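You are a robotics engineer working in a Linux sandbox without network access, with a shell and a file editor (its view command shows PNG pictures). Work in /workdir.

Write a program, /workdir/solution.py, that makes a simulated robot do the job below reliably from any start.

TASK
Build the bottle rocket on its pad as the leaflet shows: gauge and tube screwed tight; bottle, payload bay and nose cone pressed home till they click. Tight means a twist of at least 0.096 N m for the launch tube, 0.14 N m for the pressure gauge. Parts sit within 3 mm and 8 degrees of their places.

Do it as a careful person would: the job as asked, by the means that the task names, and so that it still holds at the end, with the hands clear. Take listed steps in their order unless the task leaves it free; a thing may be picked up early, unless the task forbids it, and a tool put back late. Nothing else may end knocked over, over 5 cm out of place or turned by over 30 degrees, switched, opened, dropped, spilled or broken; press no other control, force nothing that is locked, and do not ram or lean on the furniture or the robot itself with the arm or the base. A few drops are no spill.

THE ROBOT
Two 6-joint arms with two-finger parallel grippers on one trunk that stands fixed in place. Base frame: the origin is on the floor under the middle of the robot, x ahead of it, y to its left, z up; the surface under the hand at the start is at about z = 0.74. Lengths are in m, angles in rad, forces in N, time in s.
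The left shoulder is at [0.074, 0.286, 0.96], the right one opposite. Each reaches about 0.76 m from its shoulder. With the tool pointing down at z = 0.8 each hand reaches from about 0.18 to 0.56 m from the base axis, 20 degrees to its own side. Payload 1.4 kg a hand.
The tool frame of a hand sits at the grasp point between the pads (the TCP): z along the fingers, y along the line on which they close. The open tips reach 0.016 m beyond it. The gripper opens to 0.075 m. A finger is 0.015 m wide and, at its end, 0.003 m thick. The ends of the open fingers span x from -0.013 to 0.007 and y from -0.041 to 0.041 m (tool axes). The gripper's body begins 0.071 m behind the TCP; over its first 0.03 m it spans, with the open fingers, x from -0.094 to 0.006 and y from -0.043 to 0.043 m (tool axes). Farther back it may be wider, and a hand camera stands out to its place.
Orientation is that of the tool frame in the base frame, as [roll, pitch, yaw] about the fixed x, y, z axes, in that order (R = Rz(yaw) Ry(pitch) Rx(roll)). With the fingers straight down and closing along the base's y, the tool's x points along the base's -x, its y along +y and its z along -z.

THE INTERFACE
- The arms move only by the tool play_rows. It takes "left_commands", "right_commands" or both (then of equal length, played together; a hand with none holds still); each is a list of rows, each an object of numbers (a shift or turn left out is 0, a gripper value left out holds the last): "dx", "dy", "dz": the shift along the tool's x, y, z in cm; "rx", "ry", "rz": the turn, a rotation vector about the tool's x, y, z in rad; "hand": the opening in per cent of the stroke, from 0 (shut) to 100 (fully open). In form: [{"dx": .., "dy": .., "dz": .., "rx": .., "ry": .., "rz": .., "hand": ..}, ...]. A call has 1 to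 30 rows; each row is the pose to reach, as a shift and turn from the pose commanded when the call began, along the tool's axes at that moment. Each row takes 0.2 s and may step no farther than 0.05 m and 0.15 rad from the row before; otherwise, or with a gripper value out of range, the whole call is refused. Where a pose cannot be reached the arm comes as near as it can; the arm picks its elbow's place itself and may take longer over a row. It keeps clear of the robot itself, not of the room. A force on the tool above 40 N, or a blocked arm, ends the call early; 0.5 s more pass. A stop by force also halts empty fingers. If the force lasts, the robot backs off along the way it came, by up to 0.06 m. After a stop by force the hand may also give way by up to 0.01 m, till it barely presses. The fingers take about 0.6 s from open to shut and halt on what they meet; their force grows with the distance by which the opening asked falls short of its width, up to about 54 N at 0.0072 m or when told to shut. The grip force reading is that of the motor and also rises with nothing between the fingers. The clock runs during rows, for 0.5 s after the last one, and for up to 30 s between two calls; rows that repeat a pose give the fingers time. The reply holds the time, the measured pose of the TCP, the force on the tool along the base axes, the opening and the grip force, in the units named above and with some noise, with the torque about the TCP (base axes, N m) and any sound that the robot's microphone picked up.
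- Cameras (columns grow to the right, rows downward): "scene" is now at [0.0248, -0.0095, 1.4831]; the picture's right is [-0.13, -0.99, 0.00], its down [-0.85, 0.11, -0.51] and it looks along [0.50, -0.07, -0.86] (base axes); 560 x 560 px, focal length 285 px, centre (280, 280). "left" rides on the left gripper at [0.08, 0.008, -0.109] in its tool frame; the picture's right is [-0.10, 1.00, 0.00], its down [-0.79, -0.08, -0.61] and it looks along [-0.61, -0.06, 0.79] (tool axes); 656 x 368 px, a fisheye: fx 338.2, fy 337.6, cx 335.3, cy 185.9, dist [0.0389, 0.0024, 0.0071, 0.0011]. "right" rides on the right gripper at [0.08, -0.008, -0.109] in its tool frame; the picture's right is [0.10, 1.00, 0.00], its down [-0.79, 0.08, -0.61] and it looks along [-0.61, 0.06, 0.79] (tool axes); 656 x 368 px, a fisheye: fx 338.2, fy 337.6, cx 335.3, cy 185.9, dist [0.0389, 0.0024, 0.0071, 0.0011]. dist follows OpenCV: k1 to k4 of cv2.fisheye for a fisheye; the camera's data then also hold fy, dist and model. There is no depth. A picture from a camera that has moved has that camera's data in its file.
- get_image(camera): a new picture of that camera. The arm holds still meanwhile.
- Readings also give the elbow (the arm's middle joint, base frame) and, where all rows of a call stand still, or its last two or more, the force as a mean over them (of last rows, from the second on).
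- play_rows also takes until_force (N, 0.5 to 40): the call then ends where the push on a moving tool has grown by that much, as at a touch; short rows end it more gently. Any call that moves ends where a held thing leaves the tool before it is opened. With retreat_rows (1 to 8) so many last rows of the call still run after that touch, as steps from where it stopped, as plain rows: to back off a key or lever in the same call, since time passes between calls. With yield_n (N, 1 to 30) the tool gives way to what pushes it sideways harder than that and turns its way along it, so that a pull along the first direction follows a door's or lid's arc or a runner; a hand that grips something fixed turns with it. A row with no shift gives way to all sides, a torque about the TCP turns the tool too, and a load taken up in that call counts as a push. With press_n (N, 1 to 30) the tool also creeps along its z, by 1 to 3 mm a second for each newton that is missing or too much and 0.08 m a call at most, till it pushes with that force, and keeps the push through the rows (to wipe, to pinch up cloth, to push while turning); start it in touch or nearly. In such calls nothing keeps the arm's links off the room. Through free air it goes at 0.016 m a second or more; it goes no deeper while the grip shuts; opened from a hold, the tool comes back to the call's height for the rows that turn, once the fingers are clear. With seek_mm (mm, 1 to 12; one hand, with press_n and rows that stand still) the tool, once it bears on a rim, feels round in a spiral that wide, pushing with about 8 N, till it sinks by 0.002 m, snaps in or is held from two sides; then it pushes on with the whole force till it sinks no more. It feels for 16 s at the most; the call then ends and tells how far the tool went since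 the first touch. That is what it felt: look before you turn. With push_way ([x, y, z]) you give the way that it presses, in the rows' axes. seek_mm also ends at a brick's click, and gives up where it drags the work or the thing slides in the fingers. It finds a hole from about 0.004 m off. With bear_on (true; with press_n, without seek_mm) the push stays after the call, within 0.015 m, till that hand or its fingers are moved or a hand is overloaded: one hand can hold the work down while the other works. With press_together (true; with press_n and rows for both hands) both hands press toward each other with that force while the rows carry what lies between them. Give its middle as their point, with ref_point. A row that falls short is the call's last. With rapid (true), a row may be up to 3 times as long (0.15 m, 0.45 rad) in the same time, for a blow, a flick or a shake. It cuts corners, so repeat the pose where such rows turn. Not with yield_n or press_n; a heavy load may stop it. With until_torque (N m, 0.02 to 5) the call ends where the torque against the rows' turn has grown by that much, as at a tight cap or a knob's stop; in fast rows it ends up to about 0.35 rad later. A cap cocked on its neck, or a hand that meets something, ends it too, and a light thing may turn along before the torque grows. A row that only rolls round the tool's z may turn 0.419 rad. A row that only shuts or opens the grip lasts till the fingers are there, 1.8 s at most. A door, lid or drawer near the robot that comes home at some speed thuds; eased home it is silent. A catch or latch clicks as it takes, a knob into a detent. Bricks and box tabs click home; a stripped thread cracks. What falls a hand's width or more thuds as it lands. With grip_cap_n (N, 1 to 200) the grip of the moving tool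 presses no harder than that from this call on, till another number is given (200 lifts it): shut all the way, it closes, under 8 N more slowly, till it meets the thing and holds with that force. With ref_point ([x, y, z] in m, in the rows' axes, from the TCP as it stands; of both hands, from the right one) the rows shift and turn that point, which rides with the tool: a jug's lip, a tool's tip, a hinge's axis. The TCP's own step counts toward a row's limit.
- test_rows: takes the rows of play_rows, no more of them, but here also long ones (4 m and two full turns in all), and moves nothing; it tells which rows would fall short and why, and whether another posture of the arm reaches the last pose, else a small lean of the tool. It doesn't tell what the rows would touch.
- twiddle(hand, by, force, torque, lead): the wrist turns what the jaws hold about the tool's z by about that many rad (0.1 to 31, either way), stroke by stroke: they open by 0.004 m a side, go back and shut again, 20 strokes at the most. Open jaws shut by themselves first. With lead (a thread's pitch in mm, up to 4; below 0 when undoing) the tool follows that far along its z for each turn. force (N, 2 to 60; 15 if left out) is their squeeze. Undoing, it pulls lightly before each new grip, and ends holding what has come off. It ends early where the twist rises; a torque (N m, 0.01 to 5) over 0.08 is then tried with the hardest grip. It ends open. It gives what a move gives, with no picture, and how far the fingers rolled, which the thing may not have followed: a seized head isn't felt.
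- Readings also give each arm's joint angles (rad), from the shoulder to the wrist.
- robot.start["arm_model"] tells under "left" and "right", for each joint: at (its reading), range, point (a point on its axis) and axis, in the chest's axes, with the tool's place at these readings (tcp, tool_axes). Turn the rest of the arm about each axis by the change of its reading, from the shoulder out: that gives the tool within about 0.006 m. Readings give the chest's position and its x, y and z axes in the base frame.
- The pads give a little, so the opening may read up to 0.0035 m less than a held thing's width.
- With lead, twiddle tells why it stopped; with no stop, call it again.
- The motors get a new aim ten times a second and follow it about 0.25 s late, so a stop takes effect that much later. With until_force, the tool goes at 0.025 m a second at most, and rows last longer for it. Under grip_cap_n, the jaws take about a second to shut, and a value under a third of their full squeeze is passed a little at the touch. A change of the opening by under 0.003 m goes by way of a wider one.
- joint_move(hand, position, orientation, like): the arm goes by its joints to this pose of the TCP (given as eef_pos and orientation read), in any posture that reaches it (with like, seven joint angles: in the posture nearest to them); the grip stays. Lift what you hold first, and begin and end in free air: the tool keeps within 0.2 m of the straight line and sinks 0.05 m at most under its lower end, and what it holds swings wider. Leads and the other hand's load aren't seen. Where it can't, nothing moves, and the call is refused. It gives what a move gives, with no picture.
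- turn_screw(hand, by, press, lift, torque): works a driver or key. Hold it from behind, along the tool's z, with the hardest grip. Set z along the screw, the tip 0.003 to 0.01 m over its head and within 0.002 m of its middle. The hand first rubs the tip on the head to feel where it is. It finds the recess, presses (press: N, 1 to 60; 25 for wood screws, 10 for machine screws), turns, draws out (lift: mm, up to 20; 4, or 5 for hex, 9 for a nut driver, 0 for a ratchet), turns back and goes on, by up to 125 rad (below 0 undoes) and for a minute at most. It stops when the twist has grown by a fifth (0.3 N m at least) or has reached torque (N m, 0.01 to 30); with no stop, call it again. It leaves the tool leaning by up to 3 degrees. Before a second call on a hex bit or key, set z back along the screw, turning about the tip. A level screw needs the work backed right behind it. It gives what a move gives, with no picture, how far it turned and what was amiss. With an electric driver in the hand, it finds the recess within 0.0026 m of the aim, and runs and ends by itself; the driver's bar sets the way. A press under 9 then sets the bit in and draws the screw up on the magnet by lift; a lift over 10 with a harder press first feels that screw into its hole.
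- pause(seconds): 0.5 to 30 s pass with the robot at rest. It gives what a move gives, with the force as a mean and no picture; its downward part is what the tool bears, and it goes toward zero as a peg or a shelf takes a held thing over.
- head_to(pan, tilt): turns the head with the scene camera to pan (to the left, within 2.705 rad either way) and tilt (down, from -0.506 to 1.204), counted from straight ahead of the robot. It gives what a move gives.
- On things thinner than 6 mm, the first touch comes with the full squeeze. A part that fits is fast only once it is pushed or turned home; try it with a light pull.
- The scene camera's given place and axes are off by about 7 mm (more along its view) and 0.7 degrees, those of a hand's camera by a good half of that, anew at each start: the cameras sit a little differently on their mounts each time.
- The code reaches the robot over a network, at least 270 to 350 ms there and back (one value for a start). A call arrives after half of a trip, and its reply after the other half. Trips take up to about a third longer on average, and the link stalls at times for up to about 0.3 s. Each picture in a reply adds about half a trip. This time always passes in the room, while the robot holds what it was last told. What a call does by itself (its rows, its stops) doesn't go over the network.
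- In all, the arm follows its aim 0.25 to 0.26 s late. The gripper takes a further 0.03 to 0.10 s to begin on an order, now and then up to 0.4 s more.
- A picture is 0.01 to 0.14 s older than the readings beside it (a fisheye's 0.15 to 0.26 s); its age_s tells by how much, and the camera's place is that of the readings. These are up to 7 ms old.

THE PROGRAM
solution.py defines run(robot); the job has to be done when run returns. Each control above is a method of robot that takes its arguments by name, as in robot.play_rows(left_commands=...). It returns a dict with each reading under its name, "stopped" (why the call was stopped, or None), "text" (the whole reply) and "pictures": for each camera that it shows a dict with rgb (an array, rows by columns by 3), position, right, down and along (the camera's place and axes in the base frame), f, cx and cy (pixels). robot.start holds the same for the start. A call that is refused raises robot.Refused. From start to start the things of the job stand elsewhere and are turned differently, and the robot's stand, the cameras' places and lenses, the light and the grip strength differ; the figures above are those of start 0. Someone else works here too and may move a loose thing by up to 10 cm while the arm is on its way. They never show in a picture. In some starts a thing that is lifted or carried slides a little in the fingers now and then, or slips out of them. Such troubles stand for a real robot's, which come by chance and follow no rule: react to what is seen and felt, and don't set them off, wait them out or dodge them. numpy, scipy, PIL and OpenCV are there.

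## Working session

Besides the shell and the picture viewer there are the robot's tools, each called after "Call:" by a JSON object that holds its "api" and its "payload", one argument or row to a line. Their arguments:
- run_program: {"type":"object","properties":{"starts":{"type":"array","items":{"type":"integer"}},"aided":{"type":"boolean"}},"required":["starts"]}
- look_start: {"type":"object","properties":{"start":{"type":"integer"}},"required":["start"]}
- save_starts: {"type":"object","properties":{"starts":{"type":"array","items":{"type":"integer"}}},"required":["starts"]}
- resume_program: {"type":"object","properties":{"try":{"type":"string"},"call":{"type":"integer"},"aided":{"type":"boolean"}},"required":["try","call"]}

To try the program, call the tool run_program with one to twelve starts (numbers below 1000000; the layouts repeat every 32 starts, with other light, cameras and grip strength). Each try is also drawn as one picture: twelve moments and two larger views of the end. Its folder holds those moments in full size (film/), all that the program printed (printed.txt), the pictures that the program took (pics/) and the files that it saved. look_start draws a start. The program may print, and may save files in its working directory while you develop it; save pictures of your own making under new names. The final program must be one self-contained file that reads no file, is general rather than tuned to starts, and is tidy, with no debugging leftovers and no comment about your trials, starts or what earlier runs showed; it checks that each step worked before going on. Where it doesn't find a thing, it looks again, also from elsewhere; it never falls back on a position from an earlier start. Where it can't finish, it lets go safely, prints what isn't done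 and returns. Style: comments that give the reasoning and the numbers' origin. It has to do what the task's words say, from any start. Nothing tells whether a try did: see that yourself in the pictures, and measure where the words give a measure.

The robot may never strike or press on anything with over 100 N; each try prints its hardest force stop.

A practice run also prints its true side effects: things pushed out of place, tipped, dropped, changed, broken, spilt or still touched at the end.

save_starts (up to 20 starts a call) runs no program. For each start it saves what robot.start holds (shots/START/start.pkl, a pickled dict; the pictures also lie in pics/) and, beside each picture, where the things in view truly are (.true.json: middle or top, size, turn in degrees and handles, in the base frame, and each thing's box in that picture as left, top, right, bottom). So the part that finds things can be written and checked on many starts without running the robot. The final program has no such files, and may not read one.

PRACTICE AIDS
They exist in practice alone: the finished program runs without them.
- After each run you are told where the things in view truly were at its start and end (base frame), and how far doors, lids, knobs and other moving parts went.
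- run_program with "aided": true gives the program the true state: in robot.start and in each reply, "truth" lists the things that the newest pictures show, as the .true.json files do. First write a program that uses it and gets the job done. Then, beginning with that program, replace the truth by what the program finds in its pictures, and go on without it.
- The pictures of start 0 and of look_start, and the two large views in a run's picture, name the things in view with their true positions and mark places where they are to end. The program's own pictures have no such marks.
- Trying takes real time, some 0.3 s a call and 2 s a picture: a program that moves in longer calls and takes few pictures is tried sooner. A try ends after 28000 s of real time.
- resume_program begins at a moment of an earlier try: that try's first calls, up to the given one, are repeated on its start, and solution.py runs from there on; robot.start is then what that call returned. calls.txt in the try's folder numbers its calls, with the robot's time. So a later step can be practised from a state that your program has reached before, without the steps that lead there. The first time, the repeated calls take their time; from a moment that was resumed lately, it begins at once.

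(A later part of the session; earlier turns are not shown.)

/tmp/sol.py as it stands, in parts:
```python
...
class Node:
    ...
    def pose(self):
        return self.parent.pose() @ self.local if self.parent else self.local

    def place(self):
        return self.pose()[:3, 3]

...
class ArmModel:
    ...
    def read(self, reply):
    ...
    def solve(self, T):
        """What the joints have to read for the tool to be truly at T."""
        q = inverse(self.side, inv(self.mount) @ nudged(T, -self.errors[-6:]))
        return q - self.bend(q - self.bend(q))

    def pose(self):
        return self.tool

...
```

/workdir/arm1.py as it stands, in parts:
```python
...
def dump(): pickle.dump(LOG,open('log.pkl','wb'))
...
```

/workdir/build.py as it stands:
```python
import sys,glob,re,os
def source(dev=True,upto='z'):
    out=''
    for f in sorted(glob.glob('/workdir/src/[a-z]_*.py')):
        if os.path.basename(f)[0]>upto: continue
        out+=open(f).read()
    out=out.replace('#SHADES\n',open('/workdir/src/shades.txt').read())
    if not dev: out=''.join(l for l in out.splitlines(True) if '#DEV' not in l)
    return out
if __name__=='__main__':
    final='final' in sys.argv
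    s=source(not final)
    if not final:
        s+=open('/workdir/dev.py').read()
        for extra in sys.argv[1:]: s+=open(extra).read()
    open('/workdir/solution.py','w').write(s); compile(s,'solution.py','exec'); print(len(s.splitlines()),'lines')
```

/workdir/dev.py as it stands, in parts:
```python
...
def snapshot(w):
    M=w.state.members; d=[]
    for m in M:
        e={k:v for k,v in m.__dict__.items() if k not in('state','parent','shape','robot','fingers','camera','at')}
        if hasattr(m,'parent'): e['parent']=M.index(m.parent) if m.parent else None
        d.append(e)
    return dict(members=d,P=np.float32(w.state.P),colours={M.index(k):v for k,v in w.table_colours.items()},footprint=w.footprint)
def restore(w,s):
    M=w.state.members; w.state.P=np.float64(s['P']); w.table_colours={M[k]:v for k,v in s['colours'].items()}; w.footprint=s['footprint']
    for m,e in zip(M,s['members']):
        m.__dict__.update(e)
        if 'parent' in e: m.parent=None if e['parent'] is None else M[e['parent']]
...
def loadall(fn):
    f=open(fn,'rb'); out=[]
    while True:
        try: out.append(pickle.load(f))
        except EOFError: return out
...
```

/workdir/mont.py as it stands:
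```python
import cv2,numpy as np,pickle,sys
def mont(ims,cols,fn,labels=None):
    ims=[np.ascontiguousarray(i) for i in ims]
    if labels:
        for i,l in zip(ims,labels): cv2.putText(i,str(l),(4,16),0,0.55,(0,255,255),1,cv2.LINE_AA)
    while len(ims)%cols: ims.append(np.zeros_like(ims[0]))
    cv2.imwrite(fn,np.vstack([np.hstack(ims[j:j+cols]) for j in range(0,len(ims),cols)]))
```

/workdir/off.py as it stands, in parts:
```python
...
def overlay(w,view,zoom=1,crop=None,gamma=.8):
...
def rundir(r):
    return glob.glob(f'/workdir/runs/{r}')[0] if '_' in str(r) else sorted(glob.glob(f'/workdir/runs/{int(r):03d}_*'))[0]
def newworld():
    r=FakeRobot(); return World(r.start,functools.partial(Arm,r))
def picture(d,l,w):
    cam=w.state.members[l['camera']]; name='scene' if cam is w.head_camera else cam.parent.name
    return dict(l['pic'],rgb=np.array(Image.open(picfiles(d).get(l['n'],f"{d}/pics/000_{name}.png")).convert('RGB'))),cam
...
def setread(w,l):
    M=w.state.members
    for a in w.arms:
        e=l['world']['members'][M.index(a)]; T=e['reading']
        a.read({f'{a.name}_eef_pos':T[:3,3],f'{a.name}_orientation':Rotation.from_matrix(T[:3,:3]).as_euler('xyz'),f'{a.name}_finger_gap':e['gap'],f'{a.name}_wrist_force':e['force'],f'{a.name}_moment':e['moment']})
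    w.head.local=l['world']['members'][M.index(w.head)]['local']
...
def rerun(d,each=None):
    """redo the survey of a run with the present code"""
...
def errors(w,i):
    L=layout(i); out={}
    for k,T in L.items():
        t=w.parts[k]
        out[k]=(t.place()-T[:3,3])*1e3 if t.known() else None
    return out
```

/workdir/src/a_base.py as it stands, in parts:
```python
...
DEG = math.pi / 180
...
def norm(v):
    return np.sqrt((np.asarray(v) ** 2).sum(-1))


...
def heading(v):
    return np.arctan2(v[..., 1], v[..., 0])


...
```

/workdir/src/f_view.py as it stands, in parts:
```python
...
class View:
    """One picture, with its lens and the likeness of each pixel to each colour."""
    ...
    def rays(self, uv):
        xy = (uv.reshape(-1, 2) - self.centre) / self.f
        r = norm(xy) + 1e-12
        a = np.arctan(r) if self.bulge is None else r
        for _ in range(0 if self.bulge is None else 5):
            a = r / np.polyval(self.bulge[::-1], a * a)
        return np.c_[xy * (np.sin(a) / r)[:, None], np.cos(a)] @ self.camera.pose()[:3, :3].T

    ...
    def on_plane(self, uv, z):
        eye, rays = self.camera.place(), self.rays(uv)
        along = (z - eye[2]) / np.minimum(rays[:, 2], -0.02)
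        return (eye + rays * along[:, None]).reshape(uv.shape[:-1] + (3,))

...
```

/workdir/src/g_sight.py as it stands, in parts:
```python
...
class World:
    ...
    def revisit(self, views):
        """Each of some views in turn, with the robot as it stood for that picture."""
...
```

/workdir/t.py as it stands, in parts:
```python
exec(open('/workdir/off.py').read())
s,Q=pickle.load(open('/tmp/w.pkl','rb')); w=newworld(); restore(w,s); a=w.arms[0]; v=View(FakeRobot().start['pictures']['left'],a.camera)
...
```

Call:
{"api": "run_program", "payload": {
  "starts": [1,5,9,11,14,17,22,23,24,28],
  "aided": true
}}

```text
start 1: the program ran to its end; ended at 49 s after 29 calls; force stops 0; side effects: none; picture: runs/024_start1/film.png
truly, at the start (base frame, m): launch pad middle [0.356, 0.011, 0.761], turned -7.0 degrees; neck seal middle [0.319, 0.14, 0.744], turned 143.0 degrees; release collar middle [0.312, 0.265, 0.763], turned -86.0 degrees; fin can middle [0.343, 0.421, 0.771], turned 103.0 degrees; rocket fin middle [0.256, -0.155, 0.778], turned -94.0 degrees; rocket fin middle [0.298, -0.158, 0.778], turned -94.0 degrees; rocket fin middle [0.34, -0.161, 0.778], turned -94.0 degrees; rocket fin middle [0.381, -0.164, 0.778], turned -94.0 degrees; ballast weight middle [0.204, -0.282, 0.749], turned -134.0 degrees; rolled parachute middle [0.184, -0.022, 0.757], turned -29.0 degrees; launch tube middle [0.497, 0.259, 0.793], turned -68.0 degrees; rocket bottle middle [0.599, 0.371, 0.809], turned 133.0 degrees; payload bay middle [0.461, -0.141, 0.756], turned 87.0 degrees; nose cone middle [0.343, -0.319, 0.786], turned -61.0 degrees; pressure gauge middle [0.452, 0.139, 0.754], turned -143.0 degrees; fin holder middle [0.319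, -0.157, 0.747], turned -94.0 degrees
truly, at the end (base frame, m): launch pad middle [0.356, 0.011, 0.761], turned -7.0 degrees; neck seal middle [0.319, 0.14, 0.744], turned 143.0 degrees; release collar middle [0.312, 0.265, 0.763], turned -86.0 degrees; fin can middle [0.343, 0.421, 0.771], turned 103.0 degrees; rocket fin middle [0.256, -0.155, 0.778], turned -94.0 degrees; rocket fin middle [0.298, -0.158, 0.778], turned -94.0 degrees; rocket fin middle [0.34, -0.161, 0.778], turned -94.0 degrees; rocket fin middle [0.381, -0.164, 0.778], turned -94.0 degrees; ballast weight middle [0.204, -0.282, 0.749], turned -134.0 degrees; rolled parachute middle [0.184, -0.022, 0.757], turned -29.0 degrees; launch tube middle [0.497, 0.259, 0.793], turned -68.0 degrees; rocket bottle middle [0.599, 0.371, 0.809], turned 133.0 degrees; payload bay middle [0.461, -0.141, 0.756], turned 87.0 degrees; nose cone middle [0.343, -0.319, 0.786], turned -61.0 degrees; pressure gauge middle [0.452, 0.139, 0.754], turned -143.0 degrees; fin holder middle [0.319, -0.157, 0.747], turned -94.0 degrees
[29] clock 48 cpu 27 vision 2

start 5: the program ran to its end; ended at 47 s after 29 calls; force stops 0; side effects: none; picture: runs/024_start5/film.png
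truly, at the start (base frame, m): launch pad middle [0.493, 0.071, 0.761], turned -9.0 degrees; neck seal middle [0.393, 0.256, 0.744], turned 21.0 degrees; release collar middle [0.717, 0.167, 0.763], turned 113.0 degrees; fin can middle [0.417, 0.356, 0.771], turned 90.0 degrees; rocket fin middle [0.381, -0.148, 0.778], turned -114.0 degrees; rocket fin middle [0.42, -0.165, 0.778], turned -114.0 degrees; rocket fin middle [0.458, -0.182, 0.778], turned -114.0 degrees; rocket fin middle [0.497, -0.199, 0.778], turned -114.0 degrees; ballast weight middle [0.359, -0.311, 0.749], turned -116.0 degrees; rolled parachute middle [0.693, 0.06, 0.757], turned -80.0 degrees; launch tube middle [0.58, 0.305, 0.793], turned -94.0 degrees; rocket bottle middle [0.572, 0.213, 0.809], turned -70.0 degrees; payload bay middle [0.598, -0.359, 0.756], turned 7.0 degrees; nose cone middle [0.641, -0.26, 0.786], turned -102.0 degrees; pressure gauge middle [0.491, 0.496, 0.754], turned -99.0 degrees; bottle holder middle [0.584, 0.355, 0.751], turned -94.0 degrees
truly, at the end (base frame, m): launch pad middle [0.493, 0.071, 0.761], turned -9.0 degrees; neck seal middle [0.393, 0.256, 0.744], turned 21.0 degrees; release collar middle [0.717, 0.167, 0.763], turned 113.0 degrees; fin can middle [0.417, 0.356, 0.771], turned 90.0 degrees; rocket fin middle [0.381, -0.148, 0.778], turned -114.0 degrees; rocket fin middle [0.42, -0.165, 0.778], turned -114.0 degrees; rocket fin middle [0.458, -0.182, 0.778], turned -114.0 degrees; rocket fin middle [0.497, -0.199, 0.778], turned -114.0 degrees; ballast weight middle [0.359, -0.311, 0.749], turned -116.0 degrees; rolled parachute middle [0.693, 0.06, 0.757], turned -80.0 degrees; launch tube middle [0.58, 0.305, 0.793], turned -94.0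 degrees; rocket bottle middle [0.572, 0.213, 0.809], turned -70.0 degrees; payload bay middle [0.598, -0.359, 0.756], turned 7.0 degrees; nose cone middle [0.641, -0.26, 0.786], turned -102.0 degrees; pressure gauge middle [0.491, 0.496, 0.754], turned -99.0 degrees; fin holder middle [0.44, -0.171, 0.747], turned -114.0 degrees
[29] clock 46 cpu 32 vision 3

start 9: the program ran to its end; ended at 47 s after 29 calls; force stops 0; side effects: none; picture: runs/024_start9/film.png
truly, at the start (base frame, m): launch pad middle [0.563, 0.011, 0.761], turned 11.0 degrees; neck seal middle [0.383, 0.072, 0.744], turned -26.0 degrees; release collar middle [0.518, 0.206, 0.763], turned 52.0 degrees; fin can middle [0.41, 0.257, 0.771], turned -174.0 degrees; rocket fin middle [0.379, -0.229, 0.778], turned -101.0 degrees; rocket fin middle [0.42, -0.238, 0.778], turned -101.0 degrees; rocket fin middle [0.461, -0.246, 0.778], turned -101.0 degrees; rocket fin middle [0.503, -0.254, 0.778], turned -101.0 degrees; ballast weight middle [0.572, -0.404, 0.749], turned -3.0 degrees; rolled parachute middle [0.573, -0.272, 0.757], turned -68.0 degrees; launch tube middle [0.656, 0.234, 0.793], turned -112.0 degrees; rocket bottle middle [0.509, 0.347, 0.809], turned -3.0 degrees; payload bay middle [0.485, -0.386, 0.756], turned 160.0 degrees; nose cone middle [0.581, -0.19, 0.786], turned 89.0 degrees; pressure gauge middle [0.42, 0.15, 0.754], turned -94.0 degrees; fin holder middle [0.441, -0.239, 0.747], turned -101.0 degrees
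truly, at the end (base frame, m): launch pad middle [0.563, 0.011, 0.761], turned 11.0 degrees; neck seal middle [0.383, 0.072, 0.744], turned -26.0 degrees; release collar middle [0.518, 0.206, 0.763], turned 52.0 degrees; fin can middle [0.41, 0.257, 0.771], turned -174.0 degrees; rocket fin middle [0.379, -0.229, 0.778], turned -101.0 degrees; rocket fin middle [0.42, -0.238, 0.778], turned -101.0 degrees; rocket fin middle [0.461, -0.246, 0.778], turned -101.0 degrees; rocket fin middle [0.503, -0.254, 0.778], turned -101.0 degrees; ballast weight middle [0.572, -0.404, 0.749], turned -3.0 degrees; rolled parachute middle [0.573, -0.272, 0.757], turned -68.0 degrees; launch tube middle [0.656, 0.234, 0.793], turned -112.0 degrees; rocket bottle middle [0.509, 0.347, 0.809], turned -3.0 degrees; payload bay middle [0.485, -0.386, 0.756], turned 160.0 degrees; nose cone middle [0.581, -0.19, 0.786], turned 89.0 degrees; pressure gauge middle [0.42, 0.15, 0.754], turned -94.0 degrees; fin holder middle [0.441, -0.239, 0.747], turned -101.0 degrees
[29] clock 47 cpu 29 vision 2

start 11: the program ran to its end; ended at 50 s after 29 calls; force stops 0; side effects: none; picture: runs/024_start11/film.png
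truly, at the start (base frame, m): launch pad middle [0.473, 0.004, 0.761], turned -34.0 degrees; neck seal middle [0.399, 0.216, 0.744], turned -139.0 degrees; release collar middle [0.57, 0.407, 0.763], turned -49.0 degrees; fin can middle [0.412, 0.414, 0.771], turned 104.0 degrees; rocket fin middle [0.488, -0.195, 0.778], turned -114.0 degrees; rocket fin middle [0.526, -0.212, 0.778], turned -114.0 degrees; rocket fin middle [0.564, -0.229, 0.778], turned -114.0 degrees; rocket fin middle [0.603, -0.246, 0.778], turned -114.0 degrees; ballast weight middle [0.707, -0.101, 0.749], turned 168.0 degrees; rolled parachute middle [0.39, -0.297, 0.757], turned -173.0 degrees; launch tube middle [0.648, 0.184, 0.793], turned -90.0 degrees; rocket bottle middle [0.509, 0.197, 0.809], turned -156.0 degrees; payload bay middle [0.698, -0.005, 0.756], turned 104.0 degrees; nose cone middle [0.698, -0.401, 0.786], turned 25.0 degrees; pressure gauge middle [0.556, 0.321, 0.754], turned -107.0 degrees; fin holder middle [0.546, -0.218, 0.747], turned -114.0 degrees
truly, at the end (base frame, m): launch pad middle [0.473, 0.004, 0.761], turned -34.0 degrees; neck seal middle [0.399, 0.216, 0.744], turned -139.0 degrees; release collar middle [0.57, 0.407, 0.763], turned -49.0 degrees; fin can middle [0.412, 0.414, 0.771], turned 104.0 degrees; rocket fin middle [0.488, -0.195, 0.778], turned -114.0 degrees; rocket fin middle [0.526, -0.212, 0.778], turned -114.0 degrees; rocket fin middle [0.564, -0.229, 0.778], turned -114.0 degrees; rocket fin middle [0.603, -0.246, 0.778], turned -114.0 degrees; ballast weight middle [0.707, -0.101, 0.749], turned 168.0 degrees; rolled parachute middle [0.39, -0.297, 0.757], turned -173.0 degrees; launch tube middle [0.648, 0.184, 0.793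], turned -90.0 degrees; rocket bottle middle [0.509, 0.197, 0.809], turned -156.0 degrees; payload bay middle [0.698, -0.005, 0.756], turned 104.0 degrees; nose cone middle [0.698, -0.401, 0.786], turned 25.0 degrees; pressure gauge middle [0.556, 0.321, 0.754], turned -107.0 degrees; fin holder middle [0.546, -0.218, 0.747], turned -114.0 degrees
[29] clock 49 cpu 32 vision 2

start 14: the program ran to its end; ended at 48 s after 29 calls; force stops 0; side effects: none; picture: runs/024_start14/film.png
truly, at the start (base frame, m): launch pad middle [0.516, -0.093, 0.761], turned -84.0 degrees; neck seal middle [0.679, -0.14, 0.744], turned -179.0 degrees; release collar middle [0.372, -0.143, 0.763], turned 160.0 degrees; fin can middle [0.389, 0.215, 0.771], turned -66.0 degrees; rocket fin middle [0.462, -0.323, 0.778], turned -96.0 degrees; rocket fin middle [0.504, -0.327, 0.778], turned -96.0 degrees; rocket fin middle [0.546, -0.332, 0.778], turned -96.0 degrees; rocket fin middle [0.587, -0.336, 0.778], turned -96.0 degrees; ballast weight middle [0.405, -0.514, 0.749], turned 160.0 degrees; rolled parachute middle [0.355, -0.291, 0.757], turned -68.0 degrees; launch tube middle [0.741, 0.075, 0.793], turned -100.0 degrees; rocket bottle middle [0.55, 0.16, 0.809], turned -160.0 degrees; payload bay middle [0.683, -0.342, 0.756], turned 1.0 degrees; nose cone middle [0.537, -0.466, 0.786], turned -37.0 degrees; pressure gauge middle [0.38, 0.055, 0.754], turned -174.0 degrees; fin holder middle [0.525, -0.327, 0.747], turned -96.0 degrees
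truly, at the end (base frame, m): launch pad middle [0.516, -0.093, 0.761], turned -84.0 degrees; neck seal middle [0.679, -0.14, 0.744], turned -179.0 degrees; release collar middle [0.372, -0.143, 0.763], turned 160.0 degrees; fin can middle [0.389, 0.215, 0.771], turned -66.0 degrees; rocket fin middle [0.462, -0.323, 0.778], turned -96.0 degrees; rocket fin middle [0.504, -0.327, 0.778], turned -96.0 degrees; rocket fin middle [0.546, -0.332, 0.778], turned -96.0 degrees; rocket fin middle [0.587, -0.336, 0.778], turned -96.0 degrees; ballast weight middle [0.405, -0.514, 0.749], turned 160.0 degrees; rolled parachute middle [0.355, -0.291, 0.757], turned -68.0 degrees; launch tube middle [0.741, 0.075, 0.793], turned -100.0 degrees; rocket bottle middle [0.55, 0.16, 0.809], turned -160.0 degrees; payload bay middle [0.683, -0.342, 0.756], turned 1.0 degrees; nose cone middle [0.537, -0.466, 0.786], turned -37.0 degrees; pressure gauge middle [0.38, 0.055, 0.754], turned -174.0 degrees; fin holder middle [0.525, -0.327, 0.747], turned -96.0 degrees
[29] clock 47 cpu 29 vision 2

start 17: the program ran to its end; ended at 46 s after 29 calls; force stops 0; side effects: none; picture: runs/024_start17/film.png
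truly, at the start (base frame, m): launch pad middle [0.455, -0.037, 0.761], turned 174.0 degrees; neck seal middle [0.717, -0.012, 0.744], turned -165.0 degrees; release collar middle [0.381, 0.212, 0.763], turned -141.0 degrees; fin can middle [0.453, 0.361, 0.771], turned 79.0 degrees; rocket fin middle [0.454, -0.248, 0.778], turned -80.0 degrees; rocket fin middle [0.495, -0.241, 0.778], turned -80.0 degrees; rocket fin middle [0.537, -0.234, 0.778], turned -80.0 degrees; rocket fin middle [0.578, -0.227, 0.778], turned -80.0 degrees; ballast weight middle [0.581, -0.44, 0.749], turned -59.0 degrees; rolled parachute middle [0.58, -0.348, 0.757], turned -106.0 degrees; launch tube middle [0.648, 0.246, 0.793], turned -109.0 degrees; rocket bottle middle [0.731, 0.089, 0.809], turned 93.0 degrees; payload bay middle [0.671, -0.092, 0.756], turned 94.0 degrees; nose cone middle [0.409, -0.418, 0.786], turned -54.0 degrees; pressure gauge middle [0.504, 0.174, 0.754], turned -33.0 degrees; fin holder middle [0.515, -0.235, 0.747], turned -80.0 degrees
truly, at the end (base frame, m): launch pad middle [0.455, -0.037, 0.761], turned 174.0 degrees; neck seal middle [0.717, -0.012, 0.744], turned -165.0 degrees; release collar middle [0.381, 0.212, 0.763], turned -141.0 degrees; fin can middle [0.453, 0.361, 0.771], turned 79.0 degrees; rocket fin middle [0.454, -0.248, 0.778], turned -80.0 degrees; rocket fin middle [0.495, -0.241, 0.778], turned -80.0 degrees; rocket fin middle [0.537, -0.234, 0.778], turned -80.0 degrees; rocket fin middle [0.578, -0.227, 0.778], turned -80.0 degrees; ballast weight middle [0.581, -0.44, 0.749], turned -59.0 degrees; rolled parachute middle [0.58, -0.348, 0.757], turned -106.0 degrees; launch tube middle [0.648, 0.246, 0.793], turned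 -109.0 degrees; rocket bottle middle [0.731, 0.089, 0.809], turned 93.0 degrees; payload bay middle [0.671, -0.092, 0.756], turned 94.0 degrees; nose cone middle [0.409, -0.418, 0.786], turned -54.0 degrees; pressure gauge middle [0.504, 0.174, 0.754], turned -33.0 degrees; fin holder middle [0.515, -0.235, 0.747], turned -80.0 degrees
[29] clock 46 cpu 31 vision 2

start 22: the program ran to its end; ended at 48 s after 29 calls; force stops 0; side effects: none; picture: runs/024_start22/film.png
truly, at the start (base frame, m): launch pad middle [0.487, 0.051, 0.761], turned -89.0 degrees; neck seal middle [0.201, 0.229, 0.744], turned 156.0 degrees; release collar middle [0.239, 0.399, 0.763], turned 82.0 degrees; fin can middle [0.319, 0.033, 0.771], turned -55.0 degrees; rocket fin middle [0.205, -0.141, 0.778], turned -85.0 degrees; rocket fin middle [0.247, -0.137, 0.778], turned -85.0 degrees; rocket fin middle [0.288, -0.133, 0.778], turned -85.0 degrees; rocket fin middle [0.33, -0.13, 0.778], turned -85.0 degrees; ballast weight middle [0.207, 0.113, 0.749], turned 94.0 degrees; rolled parachute middle [0.271, -0.266, 0.757], turned -147.0 degrees; launch tube middle [0.386, 0.336, 0.793], turned -102.0 degrees; rocket bottle middle [0.31, 0.157, 0.809], turned -164.0 degrees; payload bay middle [0.291, -0.383, 0.756], turned -67.0 degrees; nose cone middle [0.406, -0.28, 0.786], turned 45.0 degrees; pressure gauge middle [0.219, 0.3, 0.754], turned 25.0 degrees; bottle holder middle [0.396, 0.385, 0.751], turned -102.0 degrees
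truly, at the end (base frame, m): launch pad middle [0.487, 0.051, 0.761], turned -89.0 degrees; neck seal middle [0.201, 0.229, 0.744], turned 156.0 degrees; release collar middle [0.239, 0.399, 0.763], turned 82.0 degrees; fin can middle [0.319, 0.033, 0.771], turned -55.0 degrees; rocket fin middle [0.205, -0.141, 0.778], turned -85.0 degrees; rocket fin middle [0.247, -0.137, 0.778], turned -85.0 degrees; rocket fin middle [0.288, -0.133, 0.778], turned -85.0 degrees; rocket fin middle [0.33, -0.13, 0.778], turned -85.0 degrees; ballast weight middle [0.207, 0.113, 0.749], turned 94.0 degrees; rolled parachute middle [0.271, -0.266, 0.757], turned -147.0 degrees; launch tube middle [0.386, 0.336, 0.793], turned -102.0 degrees; rocket bottle middle [0.31, 0.157, 0.809], turned -164.0 degrees; payload bay middle [0.291, -0.383, 0.756], turned -67.0 degrees; nose cone middle [0.406, -0.28, 0.786], turned 45.0 degrees; pressure gauge middle [0.219, 0.3, 0.754], turned 25.0 degrees; fin holder middle [0.267, -0.133, 0.747], turned -85.0 degrees
[29] clock 48 cpu 28 vision 2

start 23: the program ran to its end; ended at 49 s after 29 calls; force stops 0; side effects: none; picture: runs/024_start23/film.png
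truly, at the start (base frame, m): launch pad middle [0.494, 0.093, 0.761], turned 157.0 degrees; neck seal middle [0.434, 0.278, 0.744], turned 33.0 degrees; release collar middle [0.318, 0.297, 0.763], turned -48.0 degrees; fin can middle [0.342, 0.426, 0.771], turned -70.0 degrees; rocket fin middle [0.335, -0.122, 0.778], turned -75.0 degrees; rocket fin middle [0.375, -0.112, 0.778], turned -75.0 degrees; rocket fin middle [0.416, -0.101, 0.778], turned -75.0 degrees; rocket fin middle [0.457, -0.091, 0.778], turned -75.0 degrees; ballast weight middle [0.303, 0.036, 0.749], turned 104.0 degrees; rolled parachute middle [0.462, -0.226, 0.757], turned -125.0 degrees; launch tube middle [0.474, 0.355, 0.793], turned -81.0 degrees; rocket bottle middle [0.669, 0.313, 0.809], turned -102.0 degrees; payload bay middle [0.592, -0.066, 0.756], turned 90.0 degrees; nose cone middle [0.32, -0.273, 0.786], turned 12.0 degrees; pressure gauge middle [0.771, 0.334, 0.754], turned 22.0 degrees; fin holder middle [0.395, -0.104, 0.747], turned -75.0 degrees
truly, at the end (base frame, m): launch pad middle [0.494, 0.093, 0.761], turned 157.0 degrees; neck seal middle [0.434, 0.278, 0.744], turned 33.0 degrees; release collar middle [0.318, 0.297, 0.763], turned -48.0 degrees; fin can middle [0.342, 0.426, 0.771], turned -70.0 degrees; rocket fin middle [0.335, -0.122, 0.778], turned -75.0 degrees; rocket fin middle [0.375, -0.112, 0.778], turned -75.0 degrees; rocket fin middle [0.416, -0.101, 0.778], turned -75.0 degrees; rocket fin middle [0.457, -0.091, 0.778], turned -75.0 degrees; ballast weight middle [0.303, 0.036, 0.749], turned 104.0 degrees; rolled parachute middle [0.462, -0.226, 0.757], turned -125.0 degrees; launch tube middle [0.474, 0.355, 0.793], turned -81.0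 degrees; rocket bottle middle [0.669, 0.313, 0.809], turned -102.0 degrees; payload bay middle [0.592, -0.066, 0.756], turned 90.0 degrees; nose cone middle [0.32, -0.273, 0.786], turned 12.0 degrees; pressure gauge middle [0.771, 0.334, 0.754], turned 22.0 degrees; fin holder middle [0.395, -0.104, 0.747], turned -75.0 degrees
[29] clock 48 cpu 28 vision 2

start 24: the program ran to its end; ended at 49 s after 29 calls; force stops 0; side effects: none; picture: runs/024_start24/film.png
truly, at the start (base frame, m): launch pad middle [0.326, 0.043, 0.761], turned -90.0 degrees; neck seal middle [0.521, 0.049, 0.744], turned -57.0 degrees; release collar middle [0.187, -0.003, 0.763], turned 34.0 degrees; fin can middle [0.376, 0.3, 0.771], turned -82.0 degrees; rocket fin middle [0.286, -0.184, 0.778], turned -89.0 degrees; rocket fin middle [0.328, -0.183, 0.778], turned -89.0 degrees; rocket fin middle [0.37, -0.182, 0.778], turned -89.0 degrees; rocket fin middle [0.412, -0.181, 0.778], turned -89.0 degrees; ballast weight middle [0.2, -0.182, 0.749], turned -58.0 degrees; rolled parachute middle [0.448, -0.26, 0.757], turned 69.0 degrees; launch tube middle [0.498, 0.206, 0.793], turned -114.0 degrees; rocket bottle middle [0.382, 0.401, 0.809], turned -126.0 degrees; payload bay middle [0.516, -0.166, 0.756], turned -168.0 degrees; nose cone middle [0.31, -0.405, 0.786], turned 169.0 degrees; pressure gauge middle [0.478, -0.037, 0.754], turned 169.0 degrees; fin holder middle [0.349, -0.18, 0.747], turned -89.0 degrees
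truly, at the end (base frame, m): launch pad middle [0.326, 0.043, 0.761], turned -90.0 degrees; neck seal middle [0.521, 0.049, 0.744], turned -57.0 degrees; release collar middle [0.187, -0.003, 0.763], turned 34.0 degrees; fin can middle [0.376, 0.3, 0.771], turned -82.0 degrees; rocket fin middle [0.286, -0.184, 0.778], turned -89.0 degrees; rocket fin middle [0.328, -0.183, 0.778], turned -89.0 degrees; rocket fin middle [0.37, -0.182, 0.778], turned -89.0 degrees; rocket fin middle [0.412, -0.181, 0.778], turned -89.0 degrees; ballast weight middle [0.2, -0.182, 0.749], turned -58.0 degrees; rolled parachute middle [0.448, -0.26, 0.757], turned 69.0 degrees; launch tube middle [0.498, 0.206, 0.793], turned -114.0 degrees; rocket bottle middle [0.382, 0.401, 0.809], turned -126.0 degrees; payload bay middle [0.516, -0.166, 0.756], turned -168.0 degrees; nose cone middle [0.31, -0.405, 0.786], turned 169.0 degrees; pressure gauge middle [0.478, -0.037, 0.754], turned 169.0 degrees; fin holder middle [0.349, -0.18, 0.747], turned -89.0 degrees
[29] clock 48 cpu 30 vision 2

start 28: the program ran to its end; ended at 48 s after 29 calls; force stops 0; side effects: none; picture: runs/024_start28/film.png
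truly, at the start (base frame, m): launch pad middle [0.396, -0.047, 0.761], turned -11.0 degrees; neck seal middle [0.572, -0.021, 0.744], turned 6.0 degrees; release collar middle [0.228, 0.126, 0.763], turned -67.0 degrees; fin can middle [0.395, 0.367, 0.771], turned -74.0 degrees; rocket fin middle [0.289, -0.213, 0.778], turned -89.0 degrees; rocket fin middle [0.331, -0.213, 0.778], turned -89.0 degrees; rocket fin middle [0.373, -0.212, 0.778], turned -89.0 degrees; rocket fin middle [0.415, -0.212, 0.778], turned -89.0 degrees; ballast weight middle [0.215, 0.01, 0.749], turned -26.0 degrees; rolled parachute middle [0.217, -0.167, 0.757], turned -41.0 degrees; launch tube middle [0.576, 0.225, 0.793], turned -55.0 degrees; rocket bottle middle [0.236, 0.406, 0.809], turned 143.0 degrees; payload bay middle [0.386, 0.15, 0.756], turned 68.0 degrees; nose cone middle [0.462, -0.317, 0.786], turned 65.0 degrees; pressure gauge middle [0.318, 0.254, 0.754], turned -28.0 degrees; fin holder middle [0.352, -0.21, 0.747], turned -89.0 degrees
truly, at the end (base frame, m): launch pad middle [0.396, -0.047, 0.761], turned -11.0 degrees; neck seal middle [0.572, -0.021, 0.744], turned 6.0 degrees; release collar middle [0.228, 0.126, 0.763], turned -67.0 degrees; fin can middle [0.395, 0.367, 0.771], turned -74.0 degrees; rocket fin middle [0.289, -0.213, 0.778], turned -89.0 degrees; rocket fin middle [0.331, -0.213, 0.778], turned -89.0 degrees; rocket fin middle [0.373, -0.212, 0.778], turned -89.0 degrees; rocket fin middle [0.415, -0.212, 0.778], turned -89.0 degrees; ballast weight middle [0.215, 0.01, 0.749], turned -26.0 degrees; rolled parachute middle [0.217, -0.167, 0.757], turned -41.0 degrees; launch tube middle [0.576, 0.225, 0.793], turned -55.0 degrees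; rocket bottle middle [0.236, 0.406, 0.809], turned 143.0 degrees; payload bay middle [0.386, 0.15, 0.756], turned 68.0 degrees; nose cone middle [0.462, -0.317, 0.786], turned 65.0 degrees; pressure gauge middle [0.318, 0.254, 0.754], turned -28.0 degrees; fin holder middle [0.352, -0.21, 0.747], turned -89.0 degrees
[21] look r | nose LOST -0.52
[29] clock 47 cpu 29 vision 2
```

```bash
cd /workdir && export OMP_NUM_THREADS=1 OPENBLAS_NUM_THREADS=1 && cat > sv.py <<'E'
exec(open('/workdir/off.py').read())
from multiprocessing import Pool
def one(d):
    i=int(d.split('start')[1]); j=rerun(d); w=j.world; E=errors(w,i); m=np.median([e for e in E.values() if e is not None],0)
    s=f'{d[-11:]:>11} off {m[:2].round(0)} '
    for k,e in E.items():
        p=j.polls.get(k,[]); p=sorted(p,reverse=True); best=p[0][0] if p else -1
        rival=max([x[0] for x in p[1:] if norm(np.subtract(x[1],p[0][1]))>.03],default=0)
        if e is None: s+=f' {k}:MISSING{p}'
        elif norm(e-m)>5 or (k!='tube' and (best<.5 or rival>best-.2)): s+=f' {k}:{(e-m)[:2].round(0)} {best}/{rival}'
    l=w.parts['leaflet']; s+=f" leaf {l.found} {l.place()[:2].round(2)} {heading(l.pose()[:3,0])/DEG:.0f} {j.polls['leaflet'][0][0] if j.polls['leaflet'] else ''}"
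    v=next(w.revisit(j.views[:1])); im=overlay(w,v,1)[130:400,60:500]
    pickle.dump(snapshot(w),open(f'/workdir/worlds/{i%32}.pkl','wb'))
    return s,im
os.makedirs('worlds',exist_ok=True)
ds=[d for p in sys.argv[1:] for d in sorted(glob.glob(f'/workdir/runs/{p}*'))]
with Pool(2) as P: R=P.map(one,ds)
for s,_ in R: print(s)
ims=[im for _,im in R][:12]; ims+=[ims[0]*0]*(-len(ims)%3)
cv2.imwrite('v/a.png',np.vstack([np.hstack(ims[k:k+3]) for k in range(0,len(ims),3)]))
E
time python3 sv.py 024
```

```text
/024_start1 off [1. 4.]  seal:[-2. -0.] 0.53/0.48 ballast:[ 1. -4.] 0.42/0.03 chute:MISSING[(0.13, [0.18, -0.02])] bottle:[3. 0.] 0.43/0 leaf True [ 0.61 -0.09] -88 0.55
024_start11 off [4. 4.]  seal:[-2. -0.] 0.71/0.59 chute:[ 2. -5.] 0.67/0 bay:[4. 1.] 0.82/0.63 nose:[ 5. -2.] 0.86/0 leaf True [ 0.81 -0.2 ] -86 0.45
024_start14 off [ 5. -7.]  can:[5. 5.] 0.94/0 ballast:[-8.  0.] 0.52/0.09 tube:[ 5. -2.] -1/0 bottle:[9. 0.] 0.59/0 nose:[-6. -2.] 0.89/0 stand:[ 5. -2.] 0.74/0.39 leaf True [ 0.77 -0.31] -83 0.57
024_start17 off [6. 1.]  seal:[3. 0.] 0.71/0.52 bottle:[10. -1.] 0.39/0 bay:[ 4. -1.] 0.63/0.45 leaf False [0. 0.] 0 -0.22
024_start22 off [4. 4.]  leaf True [ 0.63 -0.16] -86 0.62
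024_start23 off [4. 1.]  pad:[-0. -1.] 0.92/0.75 bottle:[7. 2.] 0.4/0 gauge:[4. 0.] 0.47/0.39 leaf True [ 0.71 -0.07] -82 0.61
024_start24 off [ 7. -2.]  collar:MISSING[(0.19, [0.19, -0.0])] ballast:MISSING[(0.11, [0.17, -0.42]), (0.1, [0.17, -0.25]), (0.08, [0.17, 0.2]), (0.03, [0.17, -0.09]), (-0.1, [0.17, -0.34]), (-0.2, [0.17, 0.54])] bottle:[4. 7.] 0.54/0 leaf True [ 0.61 -0.27] -87 0.55
024_start28 off [-14.   2.]  bottle:[-2.  2.] 0.42/0 bay:[-0.  0.] 0.84/0.66 leaf True [ 0.57 -0.28] -89 0.55
/024_start5 off [3. 9.]  ballast:[ 4. -4.] 0.7/-0.12 bay:[ 6. -2.] 0.82/0.62 gauge:[-5.  2.] 0.69/0.32 leaf True [ 0.76 -0.23] -92 0.56
/024_start9 off [5. 3.]  ballast:[ 6. -1.] 0.58/-0.14 bay:[ 6. -3.] 0.8/0.57 leaf True [ 0.77 -0.26] -82 0.55
real	2m51.529s
user	4m38.597s
sys	0m0.932s
```

View /workdir/v/a.png

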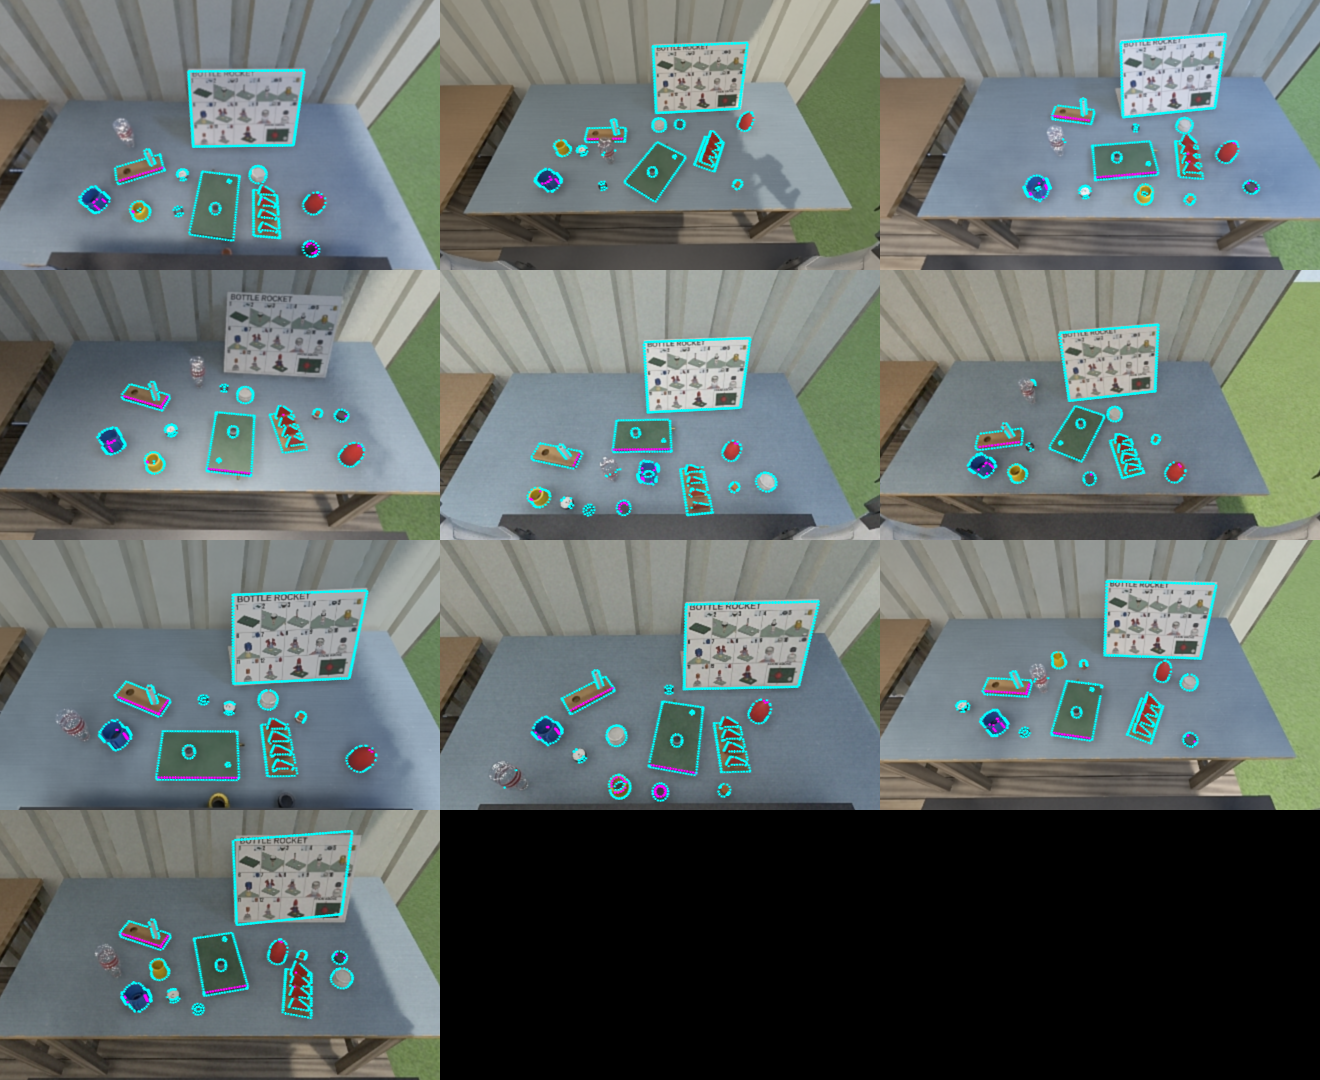

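```bash
cd /workdir && export OMP_NUM_THREADS=1 OPENBLAS_NUM_THREADS=1 && cat > t.py <<'E'
exec(open('/workdir/off.py').read())
d=rundir('024_start24'); L=loadall(d+'/looks.pkl'); w=newworld(); ims=[]
for k in (0,2,8,3):
    p,cam=picture(d,L[k],w); im=np.uint8(255*(p['rgb'][:,:,::-1]/255)**.6)
    ims.append(im if k else cv2.resize(im[250:560,4:556],(656,368)))
cv2.imwrite('v/a.png',np.vstack([np.hstack(ims[:2]),np.hstack(ims[2:])]))
E
python3 t.py; ls runs/024_start24/film
```

```text
00_0s.png
01_8s.png
02_8s.png
03_8s.png
04_16s.png
05_22s.png
06_27s.png
07_33s.png
08_40s.png
09_40s.png
10_45s.png
11_49s.png
```

View /workdir/v/a.png

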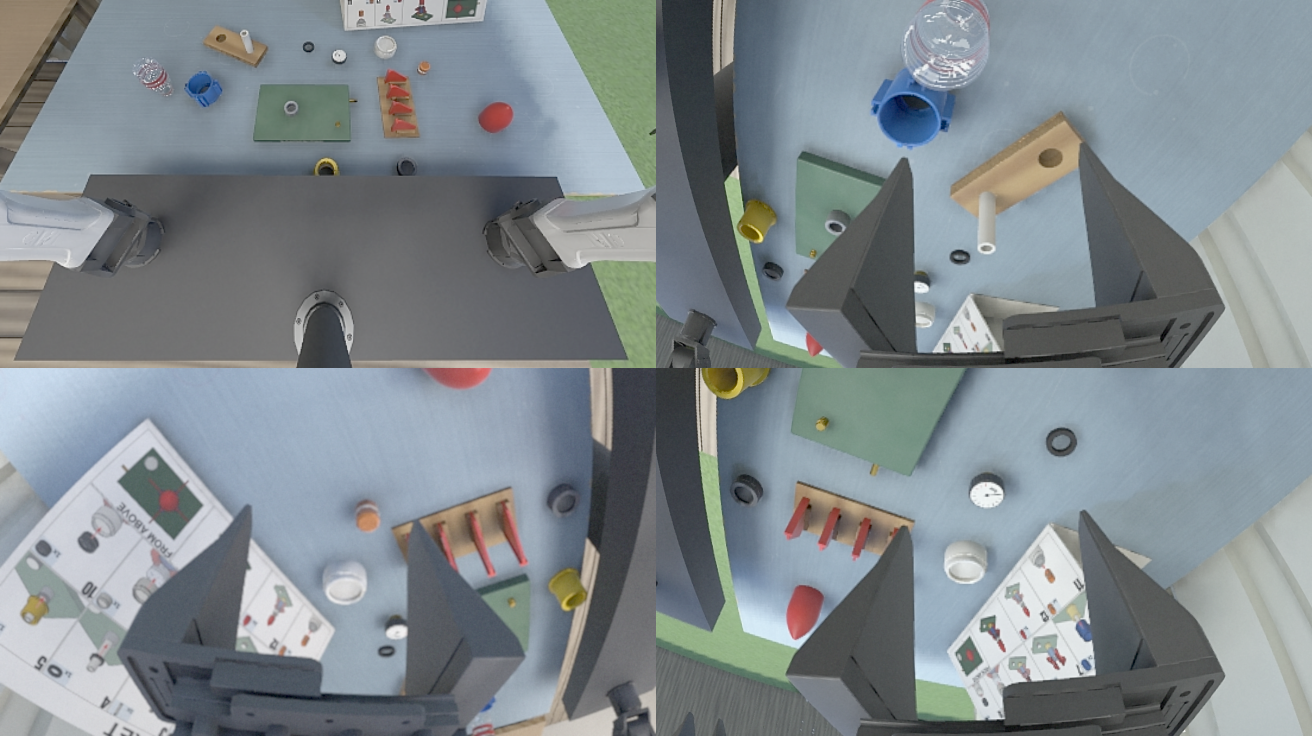

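View /workdir/runs/024_start24/film.png

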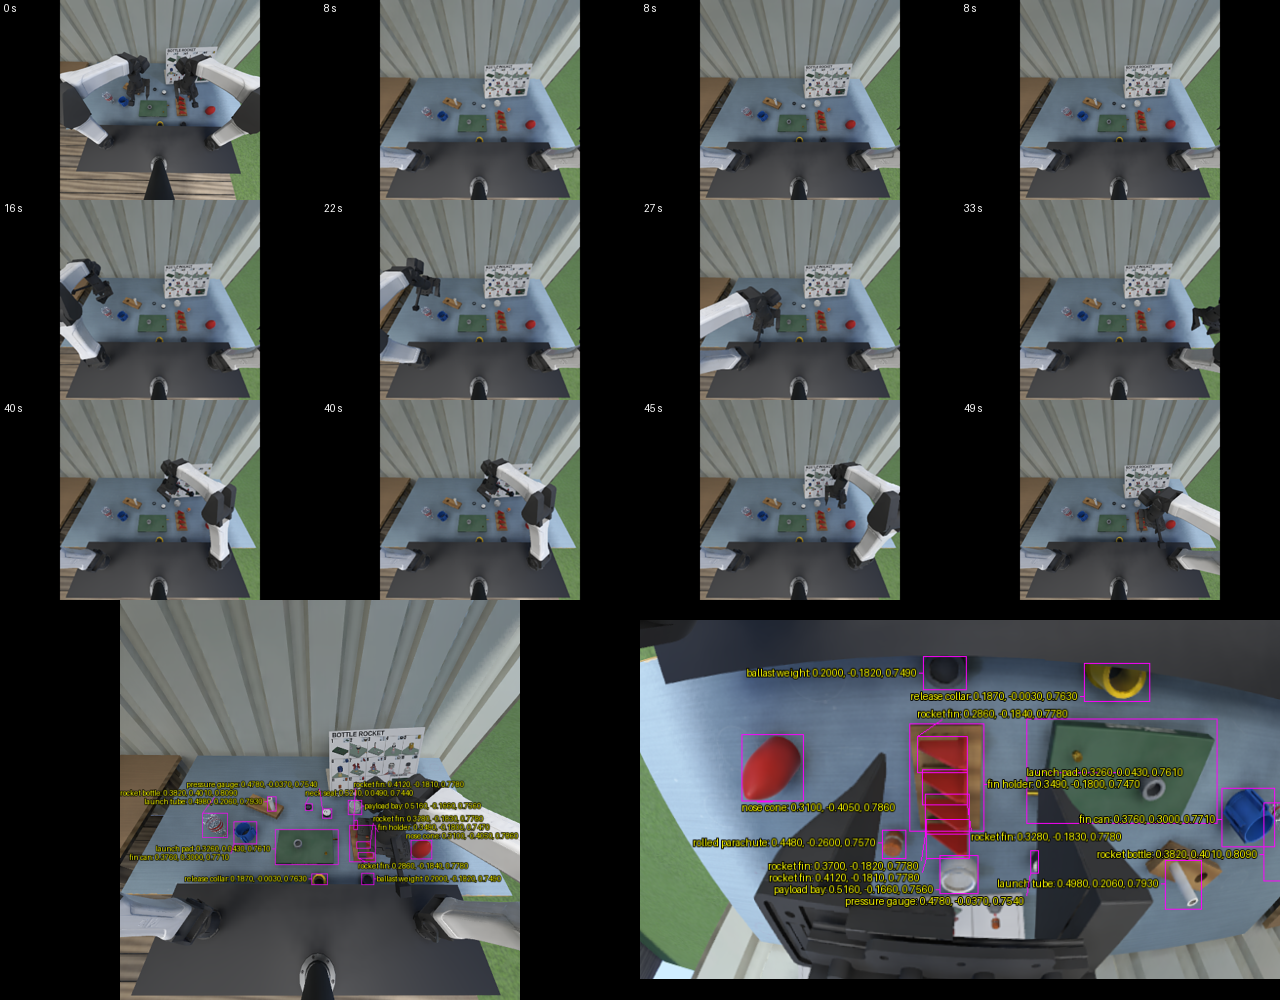

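```bash
cd /workdir && export OMP_NUM_THREADS=1 OPENBLAS_NUM_THREADS=1 && cat > t.py <<'E'
exec(open('/workdir/off.py').read())
d=rundir('024_start24'); L=loadall(d+'/looks.pkl'); w=newworld(); restore(w,pickle.load(open('worlds/24.pkl','rb')))
def ray(k,uv):
    setread(w,L[k]); p,cam=picture(d,L[k],w); v=View(p,cam,None); return cam.place().copy(),v.rays(np.array(uv,float))[0],v
def tri(*R):
    A=sum(np.eye(3)-np.outer(r,r) for _,r,_ in R); b=sum((np.eye(3)-np.outer(r,r))@o for o,r,_ in R); X=np.linalg.solve(A,b); return X*1e3,[round(1e3*norm(np.cross(X-o,r)),1) for o,r,_ in R]
S=lambda u,v:(4+u*552/656,250+v*310/368)
print(tri(ray(0,S(557,177)),ray(3,(67,235)))); print(tri(ray(0,S(557,177)),ray(3,(60,262))))
o,r,v=ray(0,S(557,177))
for z in (.88,.9): print(z,[ (v.on_plane(np.array(S(*p)),z)*1e3).round() for p in ((557,177),(91,174),(627,359),(15,359),(522,240),(125,237))])
p,_=picture(d,L[3],w); p2,_=picture(d,L[12],w)
cv2.imwrite('v/a.png',np.hstack([cv2.resize(np.uint8(255*(p['rgb'][150:300,:150,::-1]/255)**.5),(500,500)),cv2.resize(np.uint8(255*(p2['rgb'][:150,:250,::-1]/255)**.5),(833,500))]))
E
python3 t.py
```

```text
(array([ 163.71, -469.32,  794.77]), [np.float64(13.2), np.float64(13.2)])
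(array([ 166.71, -443.94,  848.89]), [np.float64(2.5), np.float64(2.5)])
0.88 [array([ 158., -421.,  880.]), array([164., 416., 880.]), array([ -72., -417.,  880.]), array([-70., 416., 880.]), array([  64., -323.,  880.]), array([ 69., 320., 880.])]
0.9 [array([ 155., -407.,  900.]), array([160., 402., 900.]), array([ -68., -403.,  900.]), array([-66., 402., 900.]), array([  63., -312.,  900.]), array([ 68., 309., 900.])]
```

View /workdir/v/a.png

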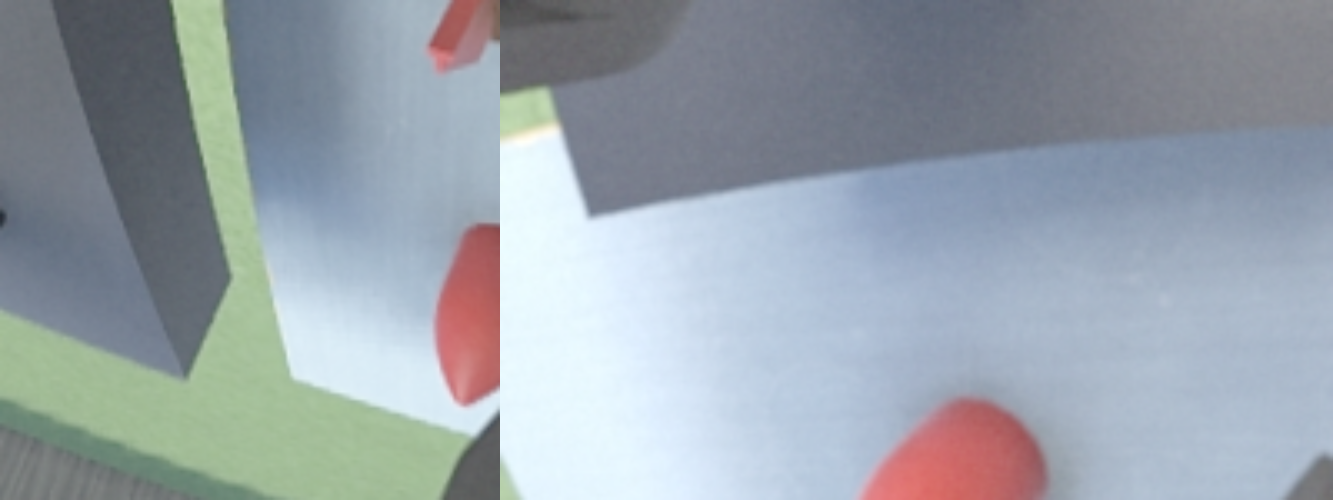

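```bash
cd /workdir && export OMP_NUM_THREADS=1 OPENBLAS_NUM_THREADS=1 && python3 - <<'E'
s=open('t.py').read(); s=s[:s.index('print(tri(')]
s+='''
print(tri(ray(0,S(557,177)),ray(3,(55.5,263.3)),ray(12,(26.6,64.5))))
X=tri(ray(0,S(557,177)),ray(3,(55.5,263.3)),ray(12,(26.6,64.5)))[0]/1e3
o,r,v=ray(3,(69,232.7)); t=(X[:2]-o[:2])@r[:2]/(r[:2]@r[:2]); print((o+t*r)*1e3)
print(errors(w,24)['nose'])
o,r,v=ray(0,S(557,177)); print([ (v.on_plane(np.array(S(*p)),X[2])*1e3).round() for p in ((557,177),(91,174),(627,359),(15,359))])
'''
exec(s)
E
```

```text
(array([ 164.34, -435.89,  857.15]), [np.float64(1.5), np.float64(1.1), np.float64(1.6)])
[ 164.73 -436.02  794.61]
[ 3.75 -3.14 -0.01]
[array([ 163., -436.,  857.]), array([168., 432., 857.]), array([ -77., -433.,  857.]), array([-74., 432., 857.])]
```

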